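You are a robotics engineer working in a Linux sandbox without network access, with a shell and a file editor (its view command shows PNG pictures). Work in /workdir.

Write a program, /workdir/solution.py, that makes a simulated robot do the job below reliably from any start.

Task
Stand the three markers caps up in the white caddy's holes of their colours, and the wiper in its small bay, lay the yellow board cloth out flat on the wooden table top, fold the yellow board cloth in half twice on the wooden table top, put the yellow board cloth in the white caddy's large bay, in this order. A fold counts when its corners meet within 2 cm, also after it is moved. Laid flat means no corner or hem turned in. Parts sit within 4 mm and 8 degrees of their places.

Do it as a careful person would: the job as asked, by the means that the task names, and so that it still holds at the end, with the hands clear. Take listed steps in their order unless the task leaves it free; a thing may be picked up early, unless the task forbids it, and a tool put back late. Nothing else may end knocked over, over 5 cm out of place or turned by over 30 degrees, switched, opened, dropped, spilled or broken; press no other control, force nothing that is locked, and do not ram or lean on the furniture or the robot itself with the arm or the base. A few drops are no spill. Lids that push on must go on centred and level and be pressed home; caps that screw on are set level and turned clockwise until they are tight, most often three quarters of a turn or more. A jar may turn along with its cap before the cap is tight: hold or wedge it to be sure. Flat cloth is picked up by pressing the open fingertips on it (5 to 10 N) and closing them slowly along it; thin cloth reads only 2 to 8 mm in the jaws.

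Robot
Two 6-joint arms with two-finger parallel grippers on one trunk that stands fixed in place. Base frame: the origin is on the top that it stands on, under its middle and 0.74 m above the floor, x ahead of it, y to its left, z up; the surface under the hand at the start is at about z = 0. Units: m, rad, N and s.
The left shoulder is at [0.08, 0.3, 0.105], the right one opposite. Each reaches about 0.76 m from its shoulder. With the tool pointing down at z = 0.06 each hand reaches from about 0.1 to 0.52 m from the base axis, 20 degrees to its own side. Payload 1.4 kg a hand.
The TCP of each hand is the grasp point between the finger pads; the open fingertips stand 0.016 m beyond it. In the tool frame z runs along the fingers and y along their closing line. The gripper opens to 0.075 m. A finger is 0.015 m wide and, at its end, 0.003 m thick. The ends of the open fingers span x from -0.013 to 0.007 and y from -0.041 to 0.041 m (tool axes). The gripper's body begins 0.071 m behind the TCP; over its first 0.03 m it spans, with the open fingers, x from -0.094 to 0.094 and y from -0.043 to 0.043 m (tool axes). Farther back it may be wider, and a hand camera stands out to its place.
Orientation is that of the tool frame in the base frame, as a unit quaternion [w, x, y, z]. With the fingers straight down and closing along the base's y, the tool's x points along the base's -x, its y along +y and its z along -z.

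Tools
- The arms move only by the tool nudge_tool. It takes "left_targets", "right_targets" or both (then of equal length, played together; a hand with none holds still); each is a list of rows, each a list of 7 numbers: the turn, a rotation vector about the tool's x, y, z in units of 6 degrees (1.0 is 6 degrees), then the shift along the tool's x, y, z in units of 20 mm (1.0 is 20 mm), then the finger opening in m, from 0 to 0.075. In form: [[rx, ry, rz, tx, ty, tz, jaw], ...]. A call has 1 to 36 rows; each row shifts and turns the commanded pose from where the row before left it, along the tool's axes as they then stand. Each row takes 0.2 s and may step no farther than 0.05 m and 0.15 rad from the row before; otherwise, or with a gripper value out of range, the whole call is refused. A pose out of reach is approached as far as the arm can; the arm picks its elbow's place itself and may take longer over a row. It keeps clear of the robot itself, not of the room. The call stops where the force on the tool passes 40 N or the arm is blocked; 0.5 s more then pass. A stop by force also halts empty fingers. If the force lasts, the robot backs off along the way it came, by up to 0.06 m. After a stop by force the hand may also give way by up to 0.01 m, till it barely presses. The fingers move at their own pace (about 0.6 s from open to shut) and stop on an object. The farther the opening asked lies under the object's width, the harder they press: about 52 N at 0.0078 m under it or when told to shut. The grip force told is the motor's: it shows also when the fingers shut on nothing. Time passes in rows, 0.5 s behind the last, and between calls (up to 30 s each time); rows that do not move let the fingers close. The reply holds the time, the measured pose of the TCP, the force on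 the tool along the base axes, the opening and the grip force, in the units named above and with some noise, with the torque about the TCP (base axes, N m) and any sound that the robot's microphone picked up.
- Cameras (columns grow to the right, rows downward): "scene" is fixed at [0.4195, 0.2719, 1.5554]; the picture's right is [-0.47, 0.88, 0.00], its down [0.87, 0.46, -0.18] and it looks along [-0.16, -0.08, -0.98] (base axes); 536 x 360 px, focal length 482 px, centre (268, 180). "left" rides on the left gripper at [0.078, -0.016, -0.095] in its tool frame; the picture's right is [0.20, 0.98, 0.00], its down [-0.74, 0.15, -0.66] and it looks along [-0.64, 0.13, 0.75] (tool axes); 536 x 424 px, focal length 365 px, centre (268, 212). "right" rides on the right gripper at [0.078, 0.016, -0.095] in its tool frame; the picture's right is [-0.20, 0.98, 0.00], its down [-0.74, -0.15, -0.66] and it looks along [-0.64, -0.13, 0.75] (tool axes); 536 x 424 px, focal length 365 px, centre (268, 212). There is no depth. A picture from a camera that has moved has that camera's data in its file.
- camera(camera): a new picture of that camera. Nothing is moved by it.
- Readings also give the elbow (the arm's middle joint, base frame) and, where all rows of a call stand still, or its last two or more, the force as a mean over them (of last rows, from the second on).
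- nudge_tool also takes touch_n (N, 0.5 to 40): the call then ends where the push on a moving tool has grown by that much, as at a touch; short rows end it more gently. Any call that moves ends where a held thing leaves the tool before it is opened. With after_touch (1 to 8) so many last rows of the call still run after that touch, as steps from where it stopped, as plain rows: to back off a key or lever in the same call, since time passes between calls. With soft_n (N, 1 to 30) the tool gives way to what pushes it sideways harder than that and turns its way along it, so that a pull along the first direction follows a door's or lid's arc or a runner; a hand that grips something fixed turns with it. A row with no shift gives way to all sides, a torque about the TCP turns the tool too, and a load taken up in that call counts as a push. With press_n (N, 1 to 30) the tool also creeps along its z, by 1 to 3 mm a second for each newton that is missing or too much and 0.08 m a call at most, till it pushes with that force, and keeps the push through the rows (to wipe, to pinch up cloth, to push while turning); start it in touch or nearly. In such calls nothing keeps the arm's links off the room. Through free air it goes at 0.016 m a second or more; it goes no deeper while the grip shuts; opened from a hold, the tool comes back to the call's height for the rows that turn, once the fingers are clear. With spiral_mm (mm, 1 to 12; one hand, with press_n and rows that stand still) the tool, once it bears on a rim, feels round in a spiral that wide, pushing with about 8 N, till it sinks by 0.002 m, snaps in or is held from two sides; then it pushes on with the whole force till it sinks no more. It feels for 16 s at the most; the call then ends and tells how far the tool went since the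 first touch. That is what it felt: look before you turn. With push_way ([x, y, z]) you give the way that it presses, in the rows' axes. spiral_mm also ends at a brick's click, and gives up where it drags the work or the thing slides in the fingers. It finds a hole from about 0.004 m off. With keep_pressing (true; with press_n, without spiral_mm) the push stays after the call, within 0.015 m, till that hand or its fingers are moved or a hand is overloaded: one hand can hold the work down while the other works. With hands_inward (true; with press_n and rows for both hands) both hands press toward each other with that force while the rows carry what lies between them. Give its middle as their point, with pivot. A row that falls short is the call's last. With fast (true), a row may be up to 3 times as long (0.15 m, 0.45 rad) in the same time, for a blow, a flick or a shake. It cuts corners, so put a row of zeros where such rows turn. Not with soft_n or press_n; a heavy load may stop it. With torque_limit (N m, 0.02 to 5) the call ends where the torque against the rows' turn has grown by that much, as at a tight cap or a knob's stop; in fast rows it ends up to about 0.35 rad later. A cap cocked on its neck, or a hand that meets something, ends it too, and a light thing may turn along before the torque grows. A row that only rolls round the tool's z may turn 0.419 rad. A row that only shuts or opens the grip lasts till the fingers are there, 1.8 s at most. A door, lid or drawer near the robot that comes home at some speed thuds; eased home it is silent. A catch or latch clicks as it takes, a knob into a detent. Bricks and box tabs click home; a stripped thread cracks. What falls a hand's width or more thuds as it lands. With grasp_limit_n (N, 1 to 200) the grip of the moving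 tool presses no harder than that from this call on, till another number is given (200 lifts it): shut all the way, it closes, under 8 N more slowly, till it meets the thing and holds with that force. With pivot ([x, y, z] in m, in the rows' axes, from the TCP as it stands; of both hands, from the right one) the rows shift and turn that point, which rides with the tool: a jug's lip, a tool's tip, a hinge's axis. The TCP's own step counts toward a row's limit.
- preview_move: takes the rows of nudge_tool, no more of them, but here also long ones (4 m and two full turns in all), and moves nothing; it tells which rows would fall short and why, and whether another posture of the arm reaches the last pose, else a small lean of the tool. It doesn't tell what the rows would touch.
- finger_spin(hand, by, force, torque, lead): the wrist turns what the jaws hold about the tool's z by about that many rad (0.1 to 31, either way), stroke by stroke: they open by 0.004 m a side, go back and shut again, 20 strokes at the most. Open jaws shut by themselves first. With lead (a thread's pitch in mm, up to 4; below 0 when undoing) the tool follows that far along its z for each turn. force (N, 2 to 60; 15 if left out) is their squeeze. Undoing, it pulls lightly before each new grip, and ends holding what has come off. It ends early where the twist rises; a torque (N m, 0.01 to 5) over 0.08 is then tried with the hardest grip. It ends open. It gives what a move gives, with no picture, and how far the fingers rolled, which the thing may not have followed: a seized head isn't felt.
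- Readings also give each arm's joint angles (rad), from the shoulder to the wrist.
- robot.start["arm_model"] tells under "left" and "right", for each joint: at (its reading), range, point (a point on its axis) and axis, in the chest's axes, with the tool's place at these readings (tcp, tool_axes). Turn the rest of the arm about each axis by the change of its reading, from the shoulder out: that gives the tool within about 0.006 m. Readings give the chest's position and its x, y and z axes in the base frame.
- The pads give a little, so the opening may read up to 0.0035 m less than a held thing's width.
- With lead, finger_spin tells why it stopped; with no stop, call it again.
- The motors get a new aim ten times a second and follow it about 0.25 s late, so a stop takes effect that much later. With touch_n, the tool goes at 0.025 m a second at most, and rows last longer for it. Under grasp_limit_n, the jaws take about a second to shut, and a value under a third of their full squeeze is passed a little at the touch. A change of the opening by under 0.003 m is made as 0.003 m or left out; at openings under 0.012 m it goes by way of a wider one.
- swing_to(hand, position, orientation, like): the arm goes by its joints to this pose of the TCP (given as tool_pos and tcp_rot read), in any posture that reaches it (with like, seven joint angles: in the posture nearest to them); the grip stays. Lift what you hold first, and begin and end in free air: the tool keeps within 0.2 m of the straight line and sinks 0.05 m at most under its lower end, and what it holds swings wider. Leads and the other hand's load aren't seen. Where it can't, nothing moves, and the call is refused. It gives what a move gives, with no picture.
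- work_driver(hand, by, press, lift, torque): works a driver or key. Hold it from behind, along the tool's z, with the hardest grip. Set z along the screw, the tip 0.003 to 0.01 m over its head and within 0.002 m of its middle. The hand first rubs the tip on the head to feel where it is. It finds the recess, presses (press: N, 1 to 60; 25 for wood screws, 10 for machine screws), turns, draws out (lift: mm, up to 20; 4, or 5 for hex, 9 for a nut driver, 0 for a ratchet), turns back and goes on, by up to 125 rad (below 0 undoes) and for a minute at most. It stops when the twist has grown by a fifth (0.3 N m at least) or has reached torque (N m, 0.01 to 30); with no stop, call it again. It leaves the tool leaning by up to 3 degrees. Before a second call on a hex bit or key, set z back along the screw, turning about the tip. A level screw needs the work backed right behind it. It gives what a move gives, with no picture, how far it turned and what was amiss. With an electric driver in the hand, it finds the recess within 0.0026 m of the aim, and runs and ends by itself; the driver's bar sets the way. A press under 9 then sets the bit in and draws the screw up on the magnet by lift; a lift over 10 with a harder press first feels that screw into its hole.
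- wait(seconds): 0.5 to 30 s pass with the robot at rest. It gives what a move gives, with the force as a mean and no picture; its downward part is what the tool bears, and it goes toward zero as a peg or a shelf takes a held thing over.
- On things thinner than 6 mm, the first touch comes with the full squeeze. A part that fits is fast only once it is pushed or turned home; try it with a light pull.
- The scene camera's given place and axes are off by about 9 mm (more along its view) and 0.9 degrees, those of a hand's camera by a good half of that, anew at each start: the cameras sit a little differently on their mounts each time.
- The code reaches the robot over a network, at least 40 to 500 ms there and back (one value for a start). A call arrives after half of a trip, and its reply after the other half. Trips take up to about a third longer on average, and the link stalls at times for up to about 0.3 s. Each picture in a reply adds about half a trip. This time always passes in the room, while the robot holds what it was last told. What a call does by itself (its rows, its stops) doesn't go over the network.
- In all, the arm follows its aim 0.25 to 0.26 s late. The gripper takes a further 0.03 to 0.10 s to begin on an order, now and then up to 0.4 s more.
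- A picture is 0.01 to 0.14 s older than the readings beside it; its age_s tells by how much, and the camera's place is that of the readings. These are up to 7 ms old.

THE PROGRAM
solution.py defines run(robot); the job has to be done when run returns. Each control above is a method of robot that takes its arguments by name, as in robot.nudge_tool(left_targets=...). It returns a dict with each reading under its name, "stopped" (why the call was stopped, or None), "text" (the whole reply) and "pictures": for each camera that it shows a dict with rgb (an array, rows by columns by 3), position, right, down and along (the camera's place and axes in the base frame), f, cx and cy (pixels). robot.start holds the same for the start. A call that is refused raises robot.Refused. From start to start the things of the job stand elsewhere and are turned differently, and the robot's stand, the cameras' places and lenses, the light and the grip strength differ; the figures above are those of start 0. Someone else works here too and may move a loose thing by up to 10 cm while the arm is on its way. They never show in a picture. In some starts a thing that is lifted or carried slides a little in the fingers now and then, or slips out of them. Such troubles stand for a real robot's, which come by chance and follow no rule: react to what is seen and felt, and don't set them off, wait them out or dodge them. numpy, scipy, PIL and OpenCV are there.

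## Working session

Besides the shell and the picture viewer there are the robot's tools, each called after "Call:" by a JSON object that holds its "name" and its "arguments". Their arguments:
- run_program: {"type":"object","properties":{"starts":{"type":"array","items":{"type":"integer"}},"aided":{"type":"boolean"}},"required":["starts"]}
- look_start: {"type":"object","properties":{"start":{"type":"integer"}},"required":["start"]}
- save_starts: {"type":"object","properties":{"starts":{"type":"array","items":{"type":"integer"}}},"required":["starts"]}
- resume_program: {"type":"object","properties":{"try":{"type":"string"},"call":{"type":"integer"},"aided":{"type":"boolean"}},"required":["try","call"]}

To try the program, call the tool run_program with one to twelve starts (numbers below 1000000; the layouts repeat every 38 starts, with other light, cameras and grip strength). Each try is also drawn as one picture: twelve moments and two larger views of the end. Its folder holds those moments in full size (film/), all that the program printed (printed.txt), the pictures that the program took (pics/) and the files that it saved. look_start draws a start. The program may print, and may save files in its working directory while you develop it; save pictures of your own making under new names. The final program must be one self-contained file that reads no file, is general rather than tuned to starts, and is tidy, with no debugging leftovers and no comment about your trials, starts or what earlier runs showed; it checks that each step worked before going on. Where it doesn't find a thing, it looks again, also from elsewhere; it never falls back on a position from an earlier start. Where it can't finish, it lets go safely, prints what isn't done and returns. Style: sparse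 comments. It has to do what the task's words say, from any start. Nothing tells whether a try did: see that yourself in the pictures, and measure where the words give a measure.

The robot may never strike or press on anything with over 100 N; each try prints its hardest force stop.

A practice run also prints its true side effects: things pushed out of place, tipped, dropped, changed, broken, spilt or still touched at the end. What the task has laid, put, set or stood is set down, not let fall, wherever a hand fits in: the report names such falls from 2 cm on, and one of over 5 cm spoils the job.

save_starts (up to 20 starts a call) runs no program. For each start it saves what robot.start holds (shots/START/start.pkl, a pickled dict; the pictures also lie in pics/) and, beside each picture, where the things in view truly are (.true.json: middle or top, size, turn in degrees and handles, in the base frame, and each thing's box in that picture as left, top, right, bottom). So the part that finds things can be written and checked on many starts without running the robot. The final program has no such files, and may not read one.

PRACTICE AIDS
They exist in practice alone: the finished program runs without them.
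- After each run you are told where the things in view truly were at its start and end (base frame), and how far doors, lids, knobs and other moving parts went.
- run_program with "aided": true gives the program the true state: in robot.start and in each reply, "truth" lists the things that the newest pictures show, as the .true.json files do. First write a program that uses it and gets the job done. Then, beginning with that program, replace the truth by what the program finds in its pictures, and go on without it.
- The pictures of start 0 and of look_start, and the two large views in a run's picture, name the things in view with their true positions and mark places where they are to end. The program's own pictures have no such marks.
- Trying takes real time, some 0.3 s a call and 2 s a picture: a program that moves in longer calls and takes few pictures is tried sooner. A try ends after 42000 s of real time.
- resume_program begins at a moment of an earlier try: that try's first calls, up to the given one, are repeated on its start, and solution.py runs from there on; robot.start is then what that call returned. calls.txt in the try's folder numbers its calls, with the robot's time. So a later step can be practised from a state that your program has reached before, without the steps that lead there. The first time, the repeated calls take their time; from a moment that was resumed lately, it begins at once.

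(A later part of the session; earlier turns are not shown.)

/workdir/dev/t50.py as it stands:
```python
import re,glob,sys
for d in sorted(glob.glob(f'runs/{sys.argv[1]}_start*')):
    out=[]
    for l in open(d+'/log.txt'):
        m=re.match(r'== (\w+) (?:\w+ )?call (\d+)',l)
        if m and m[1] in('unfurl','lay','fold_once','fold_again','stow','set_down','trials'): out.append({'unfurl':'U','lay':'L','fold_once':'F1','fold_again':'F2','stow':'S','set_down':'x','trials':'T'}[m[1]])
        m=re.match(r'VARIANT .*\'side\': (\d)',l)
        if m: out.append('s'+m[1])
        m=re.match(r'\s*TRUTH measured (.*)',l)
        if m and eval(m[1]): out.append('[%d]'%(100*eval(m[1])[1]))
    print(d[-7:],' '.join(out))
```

Call:
{"name": "run_program", "arguments": {"starts": [106,107,108,109,110,111,112,113,114,115,116,117], "aided": true}}

```text
start 106: the program ran to its end; ended at 2134 s after 1335 calls; force stops 0; side effects: none; picture: runs/080_start106/film.png
truly, at the start (base frame, m): red board marker middle [0.405, 0.385, 0.01], turned 86.0 degrees; green board marker middle [0.374, 0.261, 0.01], turned 97.0 degrees; blue board marker middle [0.396, 0.436, 0.01], turned 91.0 degrees; orange board wiper middle [0.418, 0.504, 0.015], turned -172.0 degrees; yellow board cloth middle [0.189, 0.436, 0.018], its own corners [[0.189, 0.353, 0.001], [0.083, 0.466, 0.002], [0.147, 0.486, 0.019], [0.291, 0.414, 0.001]], 29% lying open; wooden table top top [0.151, 0.035, 0.0], turned 90.0 degrees; white caddy's large bay top [0.36, 0.665, 0.005], turned 90.0 degrees; blue t-shirt middle [0.267, -0.162, 0.025], its own corners (two of the hem, then the upper outer ends) [[0.353, -0.161, 0.002], [0.269, -0.129, 0.014], [0.29, -0.261, 0.001],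 [0.283, -0.088, 0.001]], the middle of its top edge [0.201, -0.249, 0.003], 19% lying open; folded blue t-shirt middle [0.315, -0.532, 0.031], turned 91.0 degrees; folded blue t-shirt middle [0.307, -0.537, 0.01], turned 89.0 degrees; white caddy middle [0.303, 0.665, 0.025], turned 90.0 degrees
truly, at the end (base frame, m): red board marker middle [0.172, 0.603, 0.072], turned -1.0 degrees; green board marker middle [0.168, 0.663, 0.072], turned -1.0 degrees; blue board marker middle [0.172, 0.723, 0.072], turned 0.0 degrees; orange board wiper middle [0.231, 0.664, 0.02], turned -90.0 degrees; yellow board cloth middle [0.32, 0.142, 0.003], its own corners [[0.211, 0.013, 0.014], [0.424, -0.019, 0.001], [0.483, 0.267, 0.001], [0.248, 0.289, 0.007]], 85% lying open; wooden table top top [0.151, 0.035, 0.0], turned 90.0 degrees; white caddy's large bay top [0.36, 0.665, 0.005], turned 90.0 degrees; blue t-shirt middle [0.267, -0.162, 0.025], its own corners (two of the hem, then the upper outer ends) [[0.353, -0.161, 0.002], [0.269, -0.129, 0.014], [0.29, -0.261, 0.001], [0.283, -0.088, 0.001]], the middle of its top edge [0.201, -0.249, 0.003], 19% lying open; white caddy middle [0.303, 0.665, 0.025], turned 90.0 degrees; folded blue t-shirt middle [0.315, -0.532, 0.031], turned 91.0 degrees; folded blue t-shirt middle [0.307, -0.537, 0.01], turned 89.0 degrees
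Stopped: time. Not done: spreading, folding and stowing the cloth.

start 107: the program ran to its end; ended at 2416 s after 1273 calls; force stops 0; side effects: none; picture: runs/080_start107/film.png
truly, at the start (base frame, m): red board marker middle [0.383, 0.383, 0.01], turned 93.0 degrees; green board marker middle [0.272, 0.309, 0.01], turned 82.0 degrees; blue board marker middle [0.383, 0.433, 0.01], turned 93.0 degrees; orange board wiper middle [0.39, 0.499, 0.015], turned 164.0 degrees; yellow board cloth middle [0.189, 0.436, 0.018], its own corners [[0.189, 0.353, 0.001], [0.083, 0.466, 0.002], [0.147, 0.486, 0.019], [0.291, 0.414, 0.001]], 29% lying open; wooden table top top [0.151, 0.035, 0.0], turned 90.0 degrees; white caddy's large bay top [0.36, 0.665, 0.005], turned 90.0 degrees; blue t-shirt middle [0.267, -0.162, 0.025], its own corners (two of the hem, then the upper outer ends) [[0.353, -0.161, 0.002], [0.269, -0.129, 0.014], [0.29, -0.261, 0.001], [0.283, -0.088, 0.001]], the middle of its top edge [0.201, -0.249, 0.003], 19% lying open; folded blue t-shirt middle [0.315, -0.532, 0.031], turned 91.0 degrees; folded blue t-shirt middle [0.307, -0.537, 0.01], turned 89.0 degrees; white caddy middle [0.303, 0.665, 0.025], turned 90.0 degrees
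truly, at the end (base frame, m): red board marker middle [0.173, 0.607, 0.072], turned 3.0 degrees; green board marker middle [0.173, 0.667, 0.072], turned -2.0 degrees; blue board marker middle [0.173, 0.727, 0.072], turned 5.0 degrees; orange board wiper middle [0.231, 0.667, 0.02], turned -90.0 degrees; yellow board cloth middle [0.217, 0.122, 0.018], its own corners [[0.282, 0.081, 0.001], [0.249, 0.066, 0.002], [0.247, 0.058, 0.001], [0.286, 0.126, 0.001]], 18% lying open; wooden table top top [0.151, 0.035, 0.0], turned 90.0 degrees; white caddy's large bay top [0.36, 0.665, 0.005], turned 90.0 degrees; blue t-shirt middle [0.267, -0.162, 0.025], its own corners (two of the hem, then the upper outer ends) [[0.353, -0.161, 0.002], [0.269, -0.129, 0.014], [0.29, -0.261, 0.001], [0.283, -0.088, 0.001]], the middle of its top edge [0.201, -0.249, 0.003], 19% lying open; white caddy middle [0.304, 0.665, 0.025], turned 90.0 degrees; folded blue t-shirt middle [0.315, -0.532, 0.031], turned 91.0 degrees; folded blue t-shirt middle [0.307, -0.537, 0.01], turned 89.0 degrees
Stopped: time. Not done: spreading, folding and stowing the cloth.

start 108: the program ran to its end; ended at 1933 s after 1236 calls; force stops 0; side effects: none; picture: runs/080_start108/film.png
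truly, at the start (base frame, m): red board marker middle [0.402, 0.378, 0.01], turned 94.0 degrees; green board marker middle [0.385, 0.295, 0.01], turned 122.0 degrees; blue board marker middle [0.387, 0.448, 0.01], turned 93.0 degrees; orange board wiper middle [0.333, 0.518, 0.015], turned -168.0 degrees; yellow board cloth middle [0.189, 0.436, 0.018], its own corners [[0.189, 0.353, 0.001], [0.083, 0.466, 0.002], [0.147, 0.486, 0.019], [0.291, 0.414, 0.001]], 29% lying open; wooden table top top [0.151, 0.035, 0.0], turned 90.0 degrees; white caddy's large bay top [0.36, 0.665, 0.005], turned 90.0 degrees; white caddy middle [0.303, 0.665, 0.025], turned 90.0 degrees; blue t-shirt middle [0.267, -0.162, 0.025], its own corners (two of the hem, then the upper outer ends) [[0.353, -0.161, 0.002], [0.269, -0.129, 0.014], [0.29, -0.261, 0.001], [0.283, -0.088, 0.001]], the middle of its top edge [0.201, -0.249, 0.003], 19% lying open; folded blue t-shirt middle [0.315, -0.532, 0.031], turned 91.0 degrees; folded blue t-shirt middle [0.307, -0.537, 0.01], turned 89.0 degrees
truly, at the end (base frame, m): red board marker middle [0.172, 0.606, 0.072], turned 3.0 degrees; green board marker middle [0.173, 0.665, 0.072], turned 9.0 degrees; blue board marker middle [0.168, 0.726, 0.072], turned 8.0 degrees; orange board wiper middle [0.23, 0.666, 0.02], turned -89.0 degrees; yellow board cloth middle [0.287, 0.15, 0.015], its own corners [[0.378, 0.135, 0.001], [0.196, 0.279, 0.001], [0.366, 0.158, 0.001], [0.2, 0.02, 0.012]], 41% lying open; wooden table top top [0.151, 0.035, 0.0], turned 90.0 degrees; white caddy's large bay top [0.36, 0.665, 0.005], turned 90.0 degrees; blue t-shirt middle [0.267, -0.162, 0.025], its own corners (two of the hem, then the upper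 outer ends) [[0.353, -0.161, 0.002], [0.269, -0.129, 0.014], [0.29, -0.261, 0.001], [0.283, -0.088, 0.001]], the middle of its top edge [0.201, -0.249, 0.003], 19% lying open; white caddy middle [0.303, 0.665, 0.025], turned 90.0 degrees; folded blue t-shirt middle [0.315, -0.532, 0.031], turned 91.0 degrees; folded blue t-shirt middle [0.307, -0.537, 0.01], turned 89.0 degrees
Stopped: time. Not done: spreading, folding and stowing the cloth.

start 109: the program ran to its end; ended at 1957 s after 1132 calls; force stops 0; side effects: none; picture: runs/080_start109/film.png
truly, at the start (base frame, m): red board marker middle [0.413, 0.382, 0.01], turned 93.0 degrees; green board marker middle [0.276, 0.275, 0.01], turned 113.0 degrees; blue board marker middle [0.383, 0.433, 0.01], turned 93.0 degrees; orange board wiper middle [0.406, 0.498, 0.015], turned 161.0 degrees; yellow board cloth middle [0.189, 0.436, 0.018], its own corners [[0.189, 0.353, 0.001], [0.083, 0.466, 0.002], [0.147, 0.486, 0.019], [0.291, 0.414, 0.001]], 29% lying open; wooden table top top [0.151, 0.035, 0.0], turned 90.0 degrees; white caddy's large bay top [0.36, 0.665, 0.005], turned 90.0 degrees; blue t-shirt middle [0.267, -0.162, 0.025], its own corners (two of the hem, then the upper outer ends) [[0.353, -0.161, 0.002], [0.269, -0.129, 0.014], [0.29, -0.261, 0.001], [0.283, -0.088, 0.001]], the middle of its top edge [0.201, -0.249, 0.003], 19% lying open; folded blue t-shirt middle [0.315, -0.532, 0.031], turned 91.0 degrees; folded blue t-shirt middle [0.307, -0.537, 0.01], turned 89.0 degrees; white caddy middle [0.303, 0.665, 0.025], turned 90.0 degrees
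truly, at the end (base frame, m): red board marker middle [0.17, 0.604, 0.072], turned 3.0 degrees; green board marker middle [0.172, 0.664, 0.072], turned 1.0 degrees; blue board marker middle [0.172, 0.724, 0.072], turned -2.0 degrees; orange board wiper middle [0.231, 0.666, 0.02], turned -90.0 degrees; yellow board cloth middle [0.282, 0.132, 0.004], its own corners [[0.456, 0.222, 0.004], [0.208, 0.281, 0.02], [0.205, 0.014, 0.03], [0.344, -0.045, 0.002]], 75% lying open; wooden table top top [0.151, 0.035, 0.0], turned 90.0 degrees; white caddy's large bay top [0.36, 0.665, 0.005], turned 90.0 degrees; blue t-shirt middle [0.267, -0.162, 0.025], its own corners (two of the hem, then the upper outer ends) [[0.353, -0.161, 0.002], [0.269, -0.129, 0.014], [0.29, -0.261, 0.001], [0.283, -0.088, 0.001]], the middle of its top edge [0.201, -0.249, 0.003], 19% lying open; white caddy middle [0.303, 0.665, 0.025], turned 90.0 degrees; folded blue t-shirt middle [0.315, -0.532, 0.031], turned 91.0 degrees; folded blue t-shirt middle [0.307, -0.537, 0.01], turned 89.0 degrees
Stopped: time. Not done: spreading, folding and stowing the cloth.

start 110: the program ran to its end; ended at 2079 s after 1312 calls; force stops 0; side effects: none; picture: runs/080_start110/film.png
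truly, at the start (base frame, m): red board marker middle [0.36, 0.276, 0.01], turned 79.0 degrees; green board marker middle [0.377, 0.372, 0.01], turned 78.0 degrees; blue board marker middle [0.41, 0.437, 0.01], turned 94.0 degrees; orange board wiper middle [0.394, 0.516, 0.015], turned -171.0 degrees; yellow board cloth middle [0.189, 0.436, 0.018], its own corners [[0.189, 0.353, 0.001], [0.083, 0.466, 0.002], [0.147, 0.486, 0.019], [0.291, 0.414, 0.001]], 29% lying open; wooden table top top [0.151, 0.035, 0.0], turned 90.0 degrees; white caddy's large bay top [0.36, 0.665, 0.005], turned 90.0 degrees; blue t-shirt middle [0.267, -0.162, 0.025], its own corners (two of the hem, then the upper outer ends) [[0.353, -0.161, 0.002], [0.269, -0.129, 0.014], [0.29, -0.261, 0.001], [0.283, -0.088, 0.001]], the middle of its top edge [0.201, -0.249, 0.003], 19% lying open; folded blue t-shirt middle [0.315, -0.532, 0.031], turned 91.0 degrees; folded blue t-shirt middle [0.307, -0.537, 0.01], turned 89.0 degrees; white caddy middle [0.303, 0.665, 0.025], turned 90.0 degrees
truly, at the end (base frame, m): red board marker middle [0.172, 0.604, 0.072], turned 4.0 degrees; green board marker middle [0.172, 0.665, 0.072], turned 9.0 degrees; blue board marker middle [0.172, 0.724, 0.072], turned 9.0 degrees; orange board wiper middle [0.228, 0.664, 0.02], turned -90.0 degrees; yellow board cloth middle [0.292, 0.156, 0.004], its own corners [[0.131, 0.062, 0.029], [0.369, 0.001, 0.001], [0.46, 0.28, 0.001], [0.184, 0.273, 0.025]], 77% lying open; wooden table top top [0.151, 0.035, 0.0], turned 90.0 degrees; white caddy's large bay top [0.359, 0.665, 0.005], turned 90.0 degrees; blue t-shirt middle [0.267, -0.162, 0.025], its own corners (two of the hem, then the upper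 outer ends) [[0.353, -0.161, 0.002], [0.269, -0.129, 0.014], [0.29, -0.261, 0.001], [0.283, -0.088, 0.001]], the middle of its top edge [0.201, -0.249, 0.003], 19% lying open; white caddy middle [0.303, 0.665, 0.025], turned 90.0 degrees; folded blue t-shirt middle [0.315, -0.532, 0.031], turned 91.0 degrees; folded blue t-shirt middle [0.307, -0.537, 0.01], turned 89.0 degrees
Stopped: time. Not done: spreading, folding and stowing the cloth.

start 111: the program ran to its end; ended at 2129 s after 1316 calls; force stops 0; side effects: none; picture: runs/080_start111/film.png
truly, at the start (base frame, m): red board marker middle [0.378, 0.392, 0.01], turned 90.0 degrees; green board marker middle [0.293, 0.279, 0.01], turned 85.0 degrees; blue board marker middle [0.28, 0.336, 0.01], turned 86.0 degrees; orange board wiper middle [0.335, 0.504, 0.015], turned 178.0 degrees; yellow board cloth middle [0.189, 0.436, 0.018], its own corners [[0.189, 0.353, 0.001], [0.083, 0.466, 0.002], [0.147, 0.486, 0.019], [0.291, 0.414, 0.001]], 29% lying open; wooden table top top [0.151, 0.035, 0.0], turned 90.0 degrees; white caddy's large bay top [0.36, 0.665, 0.005], turned 90.0 degrees; blue t-shirt middle [0.267, -0.162, 0.025], its own corners (two of the hem, then the upper outer ends) [[0.353, -0.161, 0.002], [0.269, -0.129, 0.014], [0.29, -0.261, 0.001], [0.283, -0.088, 0.001]], the middle of its top edge [0.201, -0.249, 0.003], 19% lying open; folded blue t-shirt middle [0.315, -0.532, 0.031], turned 91.0 degrees; folded blue t-shirt middle [0.307, -0.537, 0.01], turned 89.0 degrees; white caddy middle [0.303, 0.665, 0.025], turned 90.0 degrees
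truly, at the end (base frame, m): red board marker middle [0.172, 0.603, 0.072], turned 0.0 degrees; green board marker middle [0.172, 0.663, 0.072], turned 9.0 degrees; blue board marker middle [0.172, 0.723, 0.072], turned 3.0 degrees; orange board wiper middle [0.23, 0.666, 0.02], turned -90.0 degrees; yellow board cloth middle [0.296, 0.151, 0.006], its own corners [[0.463, 0.258, 0.001], [0.384, 0.031, 0.001], [0.153, 0.051, 0.038], [0.17, 0.279, 0.001]], 68% lying open; wooden table top top [0.151, 0.035, 0.0], turned 90.0 degrees; white caddy's large bay top [0.359, 0.665, 0.005], turned 90.0 degrees; blue t-shirt middle [0.267, -0.162, 0.025], its own corners (two of the hem, then the upper outer ends) [[0.353, -0.161, 0.002], [0.269, -0.129, 0.014], [0.29, -0.261, 0.001], [0.283, -0.088, 0.001]], the middle of its top edge [0.201, -0.249, 0.003], 19% lying open; white caddy middle [0.303, 0.665, 0.025], turned 90.0 degrees; folded blue t-shirt middle [0.315, -0.532, 0.031], turned 91.0 degrees; folded blue t-shirt middle [0.307, -0.537, 0.01], turned 89.0 degrees
Stopped: time. Not done: spreading, folding and stowing the cloth.

start 112: the program ran to its end; ended at 1080 s after 569 calls; force stops 0; side effects: board cloth on the floor; picture: runs/080_start112/film.png
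truly, at the start (base frame, m): red board marker middle [0.378, 0.388, 0.01], turned 93.0 degrees; green board marker middle [0.357, 0.267, 0.01], turned 130.0 degrees; blue board marker middle [0.381, 0.442, 0.01], turned 101.0 degrees; orange board wiper middle [0.39, 0.51, 0.015], turned -171.0 degrees; yellow board cloth middle [0.189, 0.436, 0.018], its own corners [[0.189, 0.353, 0.001], [0.083, 0.466, 0.002], [0.147, 0.486, 0.019], [0.291, 0.414, 0.001]], 29% lying open; wooden table top top [0.151, 0.035, 0.0], turned 90.0 degrees; white caddy's large bay top [0.36, 0.665, 0.005], turned 90.0 degrees; white caddy middle [0.303, 0.665, 0.025], turned 90.0 degrees; blue t-shirt middle [0.267, -0.162, 0.025], its own corners (two of the hem, then the upper outer ends) [[0.353, -0.161, 0.002], [0.269, -0.129, 0.014], [0.29, -0.261, 0.001], [0.283, -0.088, 0.001]], the middle of its top edge [0.201, -0.249, 0.003], 19% lying open; folded blue t-shirt middle [0.315, -0.532, 0.031], turned 91.0 degrees; folded blue t-shirt middle [0.307, -0.537, 0.01], turned 89.0 degrees
truly, at the end (base frame, m): red board marker middle [0.17, 0.603, 0.072], turned 3.0 degrees; green board marker middle [0.168, 0.666, 0.072], turned 9.0 degrees; blue board marker middle [0.172, 0.724, 0.072], turned 9.0 degrees; orange board wiper middle [0.23, 0.666, 0.02], turned -89.0 degrees; wooden table top top [0.151, 0.035, 0.0], turned 90.0 degrees; white caddy's large bay top [0.36, 0.665, 0.005], turned 90.0 degrees; blue t-shirt middle [0.267, -0.162, 0.025], its own corners (two of the hem, then the upper outer ends) [[0.353, -0.161, 0.002], [0.269, -0.129, 0.014], [0.29, -0.261, 0.001], [0.283, -0.088, 0.001]], the middle of its top edge [0.201, -0.249, 0.003], 19% lying open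; white caddy middle [0.303, 0.665, 0.025], turned 90.0 degrees; folded blue t-shirt middle [0.315, -0.532, 0.031], turned 91.0 degrees; folded blue t-shirt middle [0.307, -0.537, 0.01], turned 89.0 degrees
Stopped: the cloth was not found. Not done: spreading, folding and stowing the cloth.

start 113: the program ran to its end; ended at 2260 s after 1239 calls; force stops 0; side effects: none; picture: runs/080_start113/film.png
truly, at the start (base frame, m): red board marker middle [0.412, 0.387, 0.01], turned 87.0 degrees; green board marker middle [0.342, 0.31, 0.01], turned 66.0 degrees; blue board marker middle [0.383, 0.433, 0.01], turned 93.0 degrees; orange board wiper middle [0.352, 0.502, 0.015], turned -164.0 degrees; yellow board cloth middle [0.189, 0.436, 0.018], its own corners [[0.189, 0.353, 0.001], [0.083, 0.466, 0.002], [0.147, 0.486, 0.019], [0.291, 0.414, 0.001]], 29% lying open; wooden table top top [0.151, 0.035, 0.0], turned 90.0 degrees; white caddy's large bay top [0.36, 0.665, 0.005], turned 90.0 degrees; blue t-shirt middle [0.267, -0.162, 0.025], its own corners (two of the hem, then the upper outer ends) [[0.353, -0.161, 0.002], [0.269, -0.129, 0.014], [0.29, -0.261, 0.001], [0.283, -0.088, 0.001]], the middle of its top edge [0.201, -0.249, 0.003], 19% lying open; folded blue t-shirt middle [0.315, -0.532, 0.031], turned 91.0 degrees; folded blue t-shirt middle [0.307, -0.537, 0.01], turned 89.0 degrees; white caddy middle [0.303, 0.665, 0.025], turned 90.0 degrees
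truly, at the end (base frame, m): red board marker middle [0.172, 0.607, 0.072], turned 3.0 degrees; green board marker middle [0.173, 0.667, 0.072], turned 9.0 degrees; blue board marker middle [0.173, 0.727, 0.072], turned 9.0 degrees; orange board wiper middle [0.231, 0.667, 0.02], turned -90.0 degrees; yellow board cloth middle [0.302, 0.14, 0.002], its own corners [[0.473, 0.259, 0.007], [0.181, 0.299, 0.001], [0.132, 0.04, 0.013], [0.414, -0.029, 0.008]], 94% lying open; wooden table top top [0.151, 0.035, 0.0], turned 90.0 degrees; white caddy's large bay top [0.36, 0.665, 0.005], turned 90.0 degrees; blue t-shirt middle [0.267, -0.162, 0.025], its own corners (two of the hem, then the upper outer ends) [[0.353, -0.161, 0.002], [0.269, -0.129, 0.014], [0.29, -0.261, 0.001], [0.283, -0.088, 0.001]], the middle of its top edge [0.201, -0.249, 0.003], 19% lying open; white caddy middle [0.303, 0.666, 0.025], turned 90.0 degrees; folded blue t-shirt middle [0.315, -0.532, 0.031], turned 91.0 degrees; folded blue t-shirt middle [0.307, -0.537, 0.01], turned 89.0 degrees
Stopped: time. Not done: spreading, folding and stowing the cloth.

start 114: the program ran to its end; ended at 1939 s after 1162 calls; force stops 0; side effects: none; picture: runs/080_start114/film.png
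truly, at the start (base frame, m): red board marker middle [0.282, 0.277, 0.01], turned 80.0 degrees; green board marker middle [0.368, 0.357, 0.01], turned 111.0 degrees; blue board marker middle [0.403, 0.426, 0.01], turned 84.0 degrees; orange board wiper middle [0.375, 0.5, 0.015], turned 173.0 degrees; yellow board cloth middle [0.189, 0.436, 0.018], its own corners [[0.189, 0.353, 0.001], [0.083, 0.466, 0.002], [0.147, 0.486, 0.019], [0.291, 0.414, 0.001]], 29% lying open; wooden table top top [0.151, 0.035, 0.0], turned 90.0 degrees; white caddy's large bay top [0.36, 0.665, 0.005], turned 90.0 degrees; blue t-shirt middle [0.267, -0.162, 0.025], its own corners (two of the hem, then the upper outer ends) [[0.353, -0.161, 0.002], [0.269, -0.129, 0.014], [0.29, -0.261, 0.001], [0.283, -0.088, 0.001]], the middle of its top edge [0.201, -0.249, 0.003], 19% lying open; folded blue t-shirt middle [0.315, -0.532, 0.031], turned 91.0 degrees; folded blue t-shirt middle [0.307, -0.537, 0.01], turned 89.0 degrees; white caddy middle [0.303, 0.665, 0.025], turned 90.0 degrees
truly, at the end (base frame, m): red board marker middle [0.173, 0.605, 0.072], turned 5.0 degrees; green board marker middle [0.173, 0.663, 0.072], turned 0.0 degrees; blue board marker middle [0.173, 0.723, 0.072], turned 5.0 degrees; orange board wiper middle [0.232, 0.665, 0.02], turned -90.0 degrees; yellow board cloth middle [0.316, 0.143, 0.003], its own corners [[0.481, 0.267, 0.001], [0.212, 0.279, 0.021], [0.157, 0.031, 0.023], [0.428, -0.023, 0.003]], 93% lying open; wooden table top top [0.151, 0.035, 0.0], turned 90.0 degrees; white caddy's large bay top [0.361, 0.665, 0.005], turned 90.0 degrees; blue t-shirt middle [0.267, -0.162, 0.025], its own corners (two of the hem, then the upper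 outer ends) [[0.353, -0.161, 0.002], [0.269, -0.129, 0.014], [0.29, -0.261, 0.001], [0.283, -0.088, 0.001]], the middle of its top edge [0.201, -0.249, 0.003], 19% lying open; white caddy middle [0.304, 0.665, 0.025], turned 90.0 degrees; folded blue t-shirt middle [0.315, -0.532, 0.031], turned 91.0 degrees; folded blue t-shirt middle [0.307, -0.537, 0.01], turned 89.0 degrees
Stopped: time. Not done: spreading, folding and stowing the cloth.

start 115: the program ran to its end; ended at 1965 s after 1140 calls; force stops 0; side effects: none; picture: runs/080_start115/film.png
truly, at the start (base frame, m): red board marker middle [0.383, 0.388, 0.01], turned 88.0 degrees; green board marker middle [0.388, 0.323, 0.01], turned 108.0 degrees; blue board marker middle [0.411, 0.447, 0.01], turned 89.0 degrees; orange board wiper middle [0.356, 0.516, 0.015], turned 166.0 degrees; yellow board cloth middle [0.189, 0.436, 0.018], its own corners [[0.189, 0.353, 0.001], [0.083, 0.466, 0.002], [0.147, 0.486, 0.019], [0.291, 0.414, 0.001]], 29% lying open; wooden table top top [0.151, 0.035, 0.0], turned 90.0 degrees; white caddy's large bay top [0.36, 0.665, 0.005], turned 90.0 degrees; white caddy middle [0.303, 0.665, 0.025], turned 90.0 degrees; blue t-shirt middle [0.267, -0.162, 0.025], its own corners (two of the hem, then the upper outer ends) [[0.353, -0.161, 0.002], [0.269, -0.129, 0.014], [0.29, -0.261, 0.001], [0.283, -0.088, 0.001]], the middle of its top edge [0.201, -0.249, 0.003], 19% lying open; folded blue t-shirt middle [0.315, -0.532, 0.031], turned 91.0 degrees; folded blue t-shirt middle [0.307, -0.537, 0.01], turned 89.0 degrees
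truly, at the end (base frame, m): red board marker middle [0.173, 0.607, 0.072], turned 3.0 degrees; green board marker middle [0.173, 0.667, 0.072], turned 5.0 degrees; blue board marker middle [0.173, 0.727, 0.072], turned 3.0 degrees; orange board wiper middle [0.231, 0.667, 0.02], turned -90.0 degrees; yellow board cloth middle [0.247, 0.116, 0.01], its own corners [[0.253, 0.048, 0.001], [0.407, 0.131, 0.014], [0.224, 0.293, 0.004], [0.262, 0.019, 0.019]], 50% lying open; wooden table top top [0.151, 0.035, 0.0], turned 90.0 degrees; white caddy's large bay top [0.36, 0.665, 0.005], turned 90.0 degrees; blue t-shirt middle [0.268, -0.161, 0.025], its own corners (two of the hem, then the upper outer ends) [[0.353, -0.161, 0.002], [0.269, -0.129, 0.014], [0.29, -0.261, 0.001], [0.284, -0.088, 0.001]], the middle of its top edge [0.201, -0.249, 0.003], 19% lying open; white caddy middle [0.304, 0.666, 0.025], turned 90.0 degrees; folded blue t-shirt middle [0.315, -0.532, 0.031], turned 91.0 degrees; folded blue t-shirt middle [0.307, -0.537, 0.01], turned 89.0 degrees
Stopped: time. Not done: spreading, folding and stowing the cloth.

start 116: the program ran to its end; ended at 2144 s after 1427 calls; force stops 0; side effects: none; picture: runs/080_start116/film.png
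truly, at the start (base frame, m): red board marker middle [0.373, 0.25, 0.01], turned 82.0 degrees; green board marker middle [0.33, 0.354, 0.01], turned 105.0 degrees; blue board marker middle [0.38, 0.418, 0.01], turned 88.0 degrees; orange board wiper middle [0.347, 0.489, 0.015], turned 177.0 degrees; yellow board cloth middle [0.189, 0.436, 0.018], its own corners [[0.189, 0.353, 0.001], [0.083, 0.466, 0.002], [0.147, 0.486, 0.019], [0.291, 0.414, 0.001]], 29% lying open; wooden table top top [0.151, 0.035, 0.0], turned 90.0 degrees; white caddy's large bay top [0.36, 0.665, 0.005], turned 90.0 degrees; blue t-shirt middle [0.267, -0.162, 0.025], its own corners (two of the hem, then the upper outer ends) [[0.353, -0.161, 0.002], [0.269, -0.129, 0.014], [0.29, -0.261, 0.001], [0.283, -0.088, 0.001]], the middle of its top edge [0.201, -0.249, 0.003], 19% lying open; folded blue t-shirt middle [0.315, -0.532, 0.031], turned 91.0 degrees; folded blue t-shirt middle [0.307, -0.537, 0.01], turned 89.0 degrees; white caddy middle [0.303, 0.665, 0.025], turned 90.0 degrees
truly, at the end (base frame, m): red board marker middle [0.17, 0.605, 0.072], turned 3.0 degrees; green board marker middle [0.172, 0.665, 0.072], turned 2.0 degrees; blue board marker middle [0.171, 0.725, 0.072], turned 1.0 degrees; orange board wiper middle [0.23, 0.666, 0.02], turned -89.0 degrees; yellow board cloth middle [0.292, 0.139, 0.005], its own corners [[0.223, 0.281, 0.01], [0.455, 0.226, 0.018], [0.383, 0.133, 0.002], [0.206, 0.013, 0.006]], 66% lying open; wooden table top top [0.151, 0.035, 0.0], turned 90.0 degrees; white caddy's large bay top [0.36, 0.665, 0.005], turned 90.0 degrees; blue t-shirt middle [0.267, -0.162, 0.025], its own corners (two of the hem, then the upper outer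 ends) [[0.353, -0.161, 0.002], [0.269, -0.129, 0.014], [0.29, -0.261, 0.001], [0.283, -0.088, 0.001]], the middle of its top edge [0.201, -0.249, 0.003], 19% lying open; white caddy middle [0.303, 0.665, 0.025], turned 90.0 degrees; folded blue t-shirt middle [0.315, -0.532, 0.031], turned 91.0 degrees; folded blue t-shirt middle [0.307, -0.537, 0.01], turned 89.0 degrees
Stopped: time. Not done: spreading, folding and stowing the cloth.

start 117: the program ran to its end; ended at 2105 s after 1408 calls; force stops 0; side effects: none; picture: runs/080_start117/film.png
truly, at the start (base frame, m): red board marker middle [0.311, 0.286, 0.01], turned 88.0 degrees; green board marker middle [0.401, 0.379, 0.01], turned 79.0 degrees; blue board marker middle [0.386, 0.459, 0.01], turned 90.0 degrees; orange board wiper middle [0.406, 0.526, 0.015], turned -180.0 degrees; yellow board cloth middle [0.189, 0.436, 0.018], its own corners [[0.189, 0.353, 0.001], [0.083, 0.466, 0.002], [0.147, 0.486, 0.019], [0.291, 0.414, 0.001]], 29% lying open; wooden table top top [0.151, 0.035, 0.0], turned 90.0 degrees; white caddy's large bay top [0.36, 0.665, 0.005], turned 90.0 degrees; white caddy middle [0.303, 0.665, 0.025], turned 90.0 degrees; blue t-shirt middle [0.267, -0.162, 0.025], its own corners (two of the hem, then the upper outer ends) [[0.353, -0.161, 0.002], [0.269, -0.129, 0.014], [0.29, -0.261, 0.001], [0.283, -0.088, 0.001]], the middle of its top edge [0.201, -0.249, 0.003], 19% lying open; folded blue t-shirt middle [0.315, -0.532, 0.031], turned 91.0 degrees; folded blue t-shirt middle [0.307, -0.537, 0.01], turned 89.0 degrees
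truly, at the end (base frame, m): red board marker middle [0.173, 0.607, 0.072], turned -1.0 degrees; green board marker middle [0.173, 0.667, 0.072], turned -2.0 degrees; blue board marker middle [0.173, 0.726, 0.072], turned -1.0 degrees; orange board wiper middle [0.23, 0.667, 0.02], turned -90.0 degrees; yellow board cloth middle [0.317, 0.069, 0.014], its own corners [[0.285, 0.116, 0.004], [0.349, 0.203, 0.02], [0.267, 0.019, 0.001], [0.199, 0.034, 0.018]], 34% lying open; wooden table top top [0.151, 0.035, 0.0], turned 90.0 degrees; white caddy's large bay top [0.361, 0.665, 0.005], turned 90.0 degrees; blue t-shirt middle [0.267, -0.162, 0.025], its own corners (two of the hem, then the upper outer ends) [[0.353, -0.161, 0.002], [0.269, -0.129, 0.014], [0.29, -0.261, 0.001], [0.283, -0.088, 0.001]], the middle of its top edge [0.201, -0.249, 0.003], 19% lying open; white caddy middle [0.304, 0.665, 0.025], turned 90.0 degrees; folded blue t-shirt middle [0.315, -0.532, 0.031], turned 91.0 degrees; folded blue t-shirt middle [0.307, -0.537, 0.01], turned 89.0 degrees
Stopped: time. Not done: spreading, folding and stowing the cloth.
```

```bash
cd /workdir; ls runs | tail -15; wc -l dev/src/*; python3 dev/t50.py 080 | head -100
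```

```text
077_start102
078_start102
079_start102
080_start106
080_start107
080_start108
080_start109
080_start110
080_start111
080_start112
080_start113
080_start114
080_start115
080_start116
080_start117
   232 dev/src/a_base.py
   174 dev/src/b_motion.py
   231 dev/src/c_vision.py
   233 dev/src/d_things.py
    67 dev/src/e_calibration.py
   106 dev/src/f_bench.py
   257 dev/src/g_parts.py
   144 dev/src/h_outline.py
   380 dev/src/i_hands.py
   283 dev/src/j_cloth.py
    19 dev/src/k_main.py
  2126 total
tart106 [28] U L [84] L [98] [99] L [98] [99] L [99] [99] L [99] L [100] [99] L [99] [99] U L [56] U L [56] U L [59] U L [93] [97] L [98] [99] F1 [51] F2 [27] U L [71] L [79] L [78] U L [83] L [96] [98] L [96] [98] L [95] [98] L [97] [98] L [97] [99] L [95] [98] U L x [91] L [91] L [91] L [95] [98] F1 [53] F2 x [47] U L x
tart107 [28] U L [72] U L [83] L [99] [99] F1 [50] F2 [26] S [26] [27] U x [28] U L [70] L [94] [98] L [98] [98] L [97] [99] L [98] [98] L [97] [99] F1 [51] F2 [27] U L [52] U L [85] L [97] [98] L [98] [99] L [97] [98] L [98] [99] L [96] [95] L [98] [99] F1 [52] F2 [27] U x x
tart108 [28] U L [67] U L [81] L [100] [100] F1 [52] U L [67] L [84] L [98] [99] L [95] L [97] [97] L [94] [97] L [97] [99] U L [78] L [97] [98] L [96] [97] L [94] L [98] [98] L [97] [98] L [98] [98] U x [20] U x [17] U L [95] L [91] U L [79] L [97] [98] L [96] [99] F1 [51] U L x
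tart109 [28] U L [68] L [77] L [87] L [98] [99] L [98] [99] L [97] [99] L [97] [99] F1 [51] F2 [28] U L [72] U L [63] L [92] L [95] [96] L [90] U L [74] L [82] L [81] U L [91] L [95] [97] L [93] [96] L [96] [97] L [91] L [94] [96] L [92] U L [67] L [76] L [77] U L [73] L [83] U L x
tart110 [28] U L [84] L [95] [98] L [98] [98] L [97] [98] L [98] [99] L [96] [98] L [95] U x [67] L [70] x [70] x [70] x [70] U L [60] U L [77] L [92] L [98] [98] L [98] [99] F1 [51] F2 [27] U L [50] U L [67] L [71] U L [80] L [97] [98] L [98] [99] L [96] [98] L [97] [99] L [98] [98] L [98] [99] U x [34] U L x
tart111 [28] U L [83] L [97] [98] L [98] [99] L [96] [99] L [99] [99] L [98] [99] L [95] [99] U L [61] U L [85] L [100] L [98] L [98] [99] F1 [51] F2 [28] U L [66] U L [81] L [96] [98] L [96] [98] L [97] [98] L [96] [99] L [97] L [98] [98] U L [91] L [97] [99] L [99] [99] F1 [51] F2 [26] U L [33] U L x
tart112 [28] U L [78] L [97] [98] L [99] [99] L [97] [98] L [97] [99] L [96] [98] L [98] [99] U L [71] U L [52] U x x
tart113 [28] U L [54] U x [20] U L [73] L [96] [99] L [98] [99] F1 [50] F2 [26] U L [66] L [81] L [95] [99] F1 [50] F2 [27] U L [76] L [86] L [93] [95] L [96] [99] L [98] [100] F1 [51] U L x [45] U x [28] U L [83] L [98] [99] L [100] [99] F1 [51] F2 [26] U L x
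tart114 [28] U L [79] L [95] L [98] [99] F1 [51] F2 [26] S [26] U L [79] L [82] U L [28] U L [79] L [94] U x [40] U L [37] U L [90] L [97] [97] L [97] [98] L [93] L [93] L [97] [99] F1 [51] F2 [28] U x [22] U L [74] L [97] [99] F1 [56] U L x
tart115 [28] U L [87] L [97] L [91] U L x [59] L [74] L [73] U L [81] L [96] [97] L [97] [97] F1 [50] U L [73] U L [43] U x [17] U L [76] L [96] x [97] L [95] [95] L [96] [96] L x [22] U L [78] L [96] [96] L [94] [97] F1 [50] F2 [26] U L x
tart116 [28] U L [77] L [97] [97] L [99] [100] F1 [55] U x [24] U L [80] L [99] [99] L [99] [99] L [97] [100] L x [54] U x [36] U L [79] L [98] [98] L [98] [100] F1 x [67] U L [92] L [98] [98] L [95] [98] F1 [52] U L [69] L [78] L [97] [98] L [99] [98] L [98] [100] L [98] [100] L [100] [100] U L [79] L [98] [99] F1 [51] F2 [26] S [26] U L x
tart117 [28] U L [71] L [96] L [96] [99] L [98] [99] L [98] [100] F1 [52] F2 x [46] U L x [25] U L [89] L [99] [99] F1 [51] F2 [28] U L [88] L [98] [99] L [97] [100] F1 [51] F2 [32] U L [96] [99] L [97] [99] L [98] [99] L [98] [99] L [99] [99] L [96] [98] L [97] [98] U L [94] L [97] [98] L [97] [98] L [98] [99] L [97] [98] L [99] [99] L [97] [98] U L x x
```

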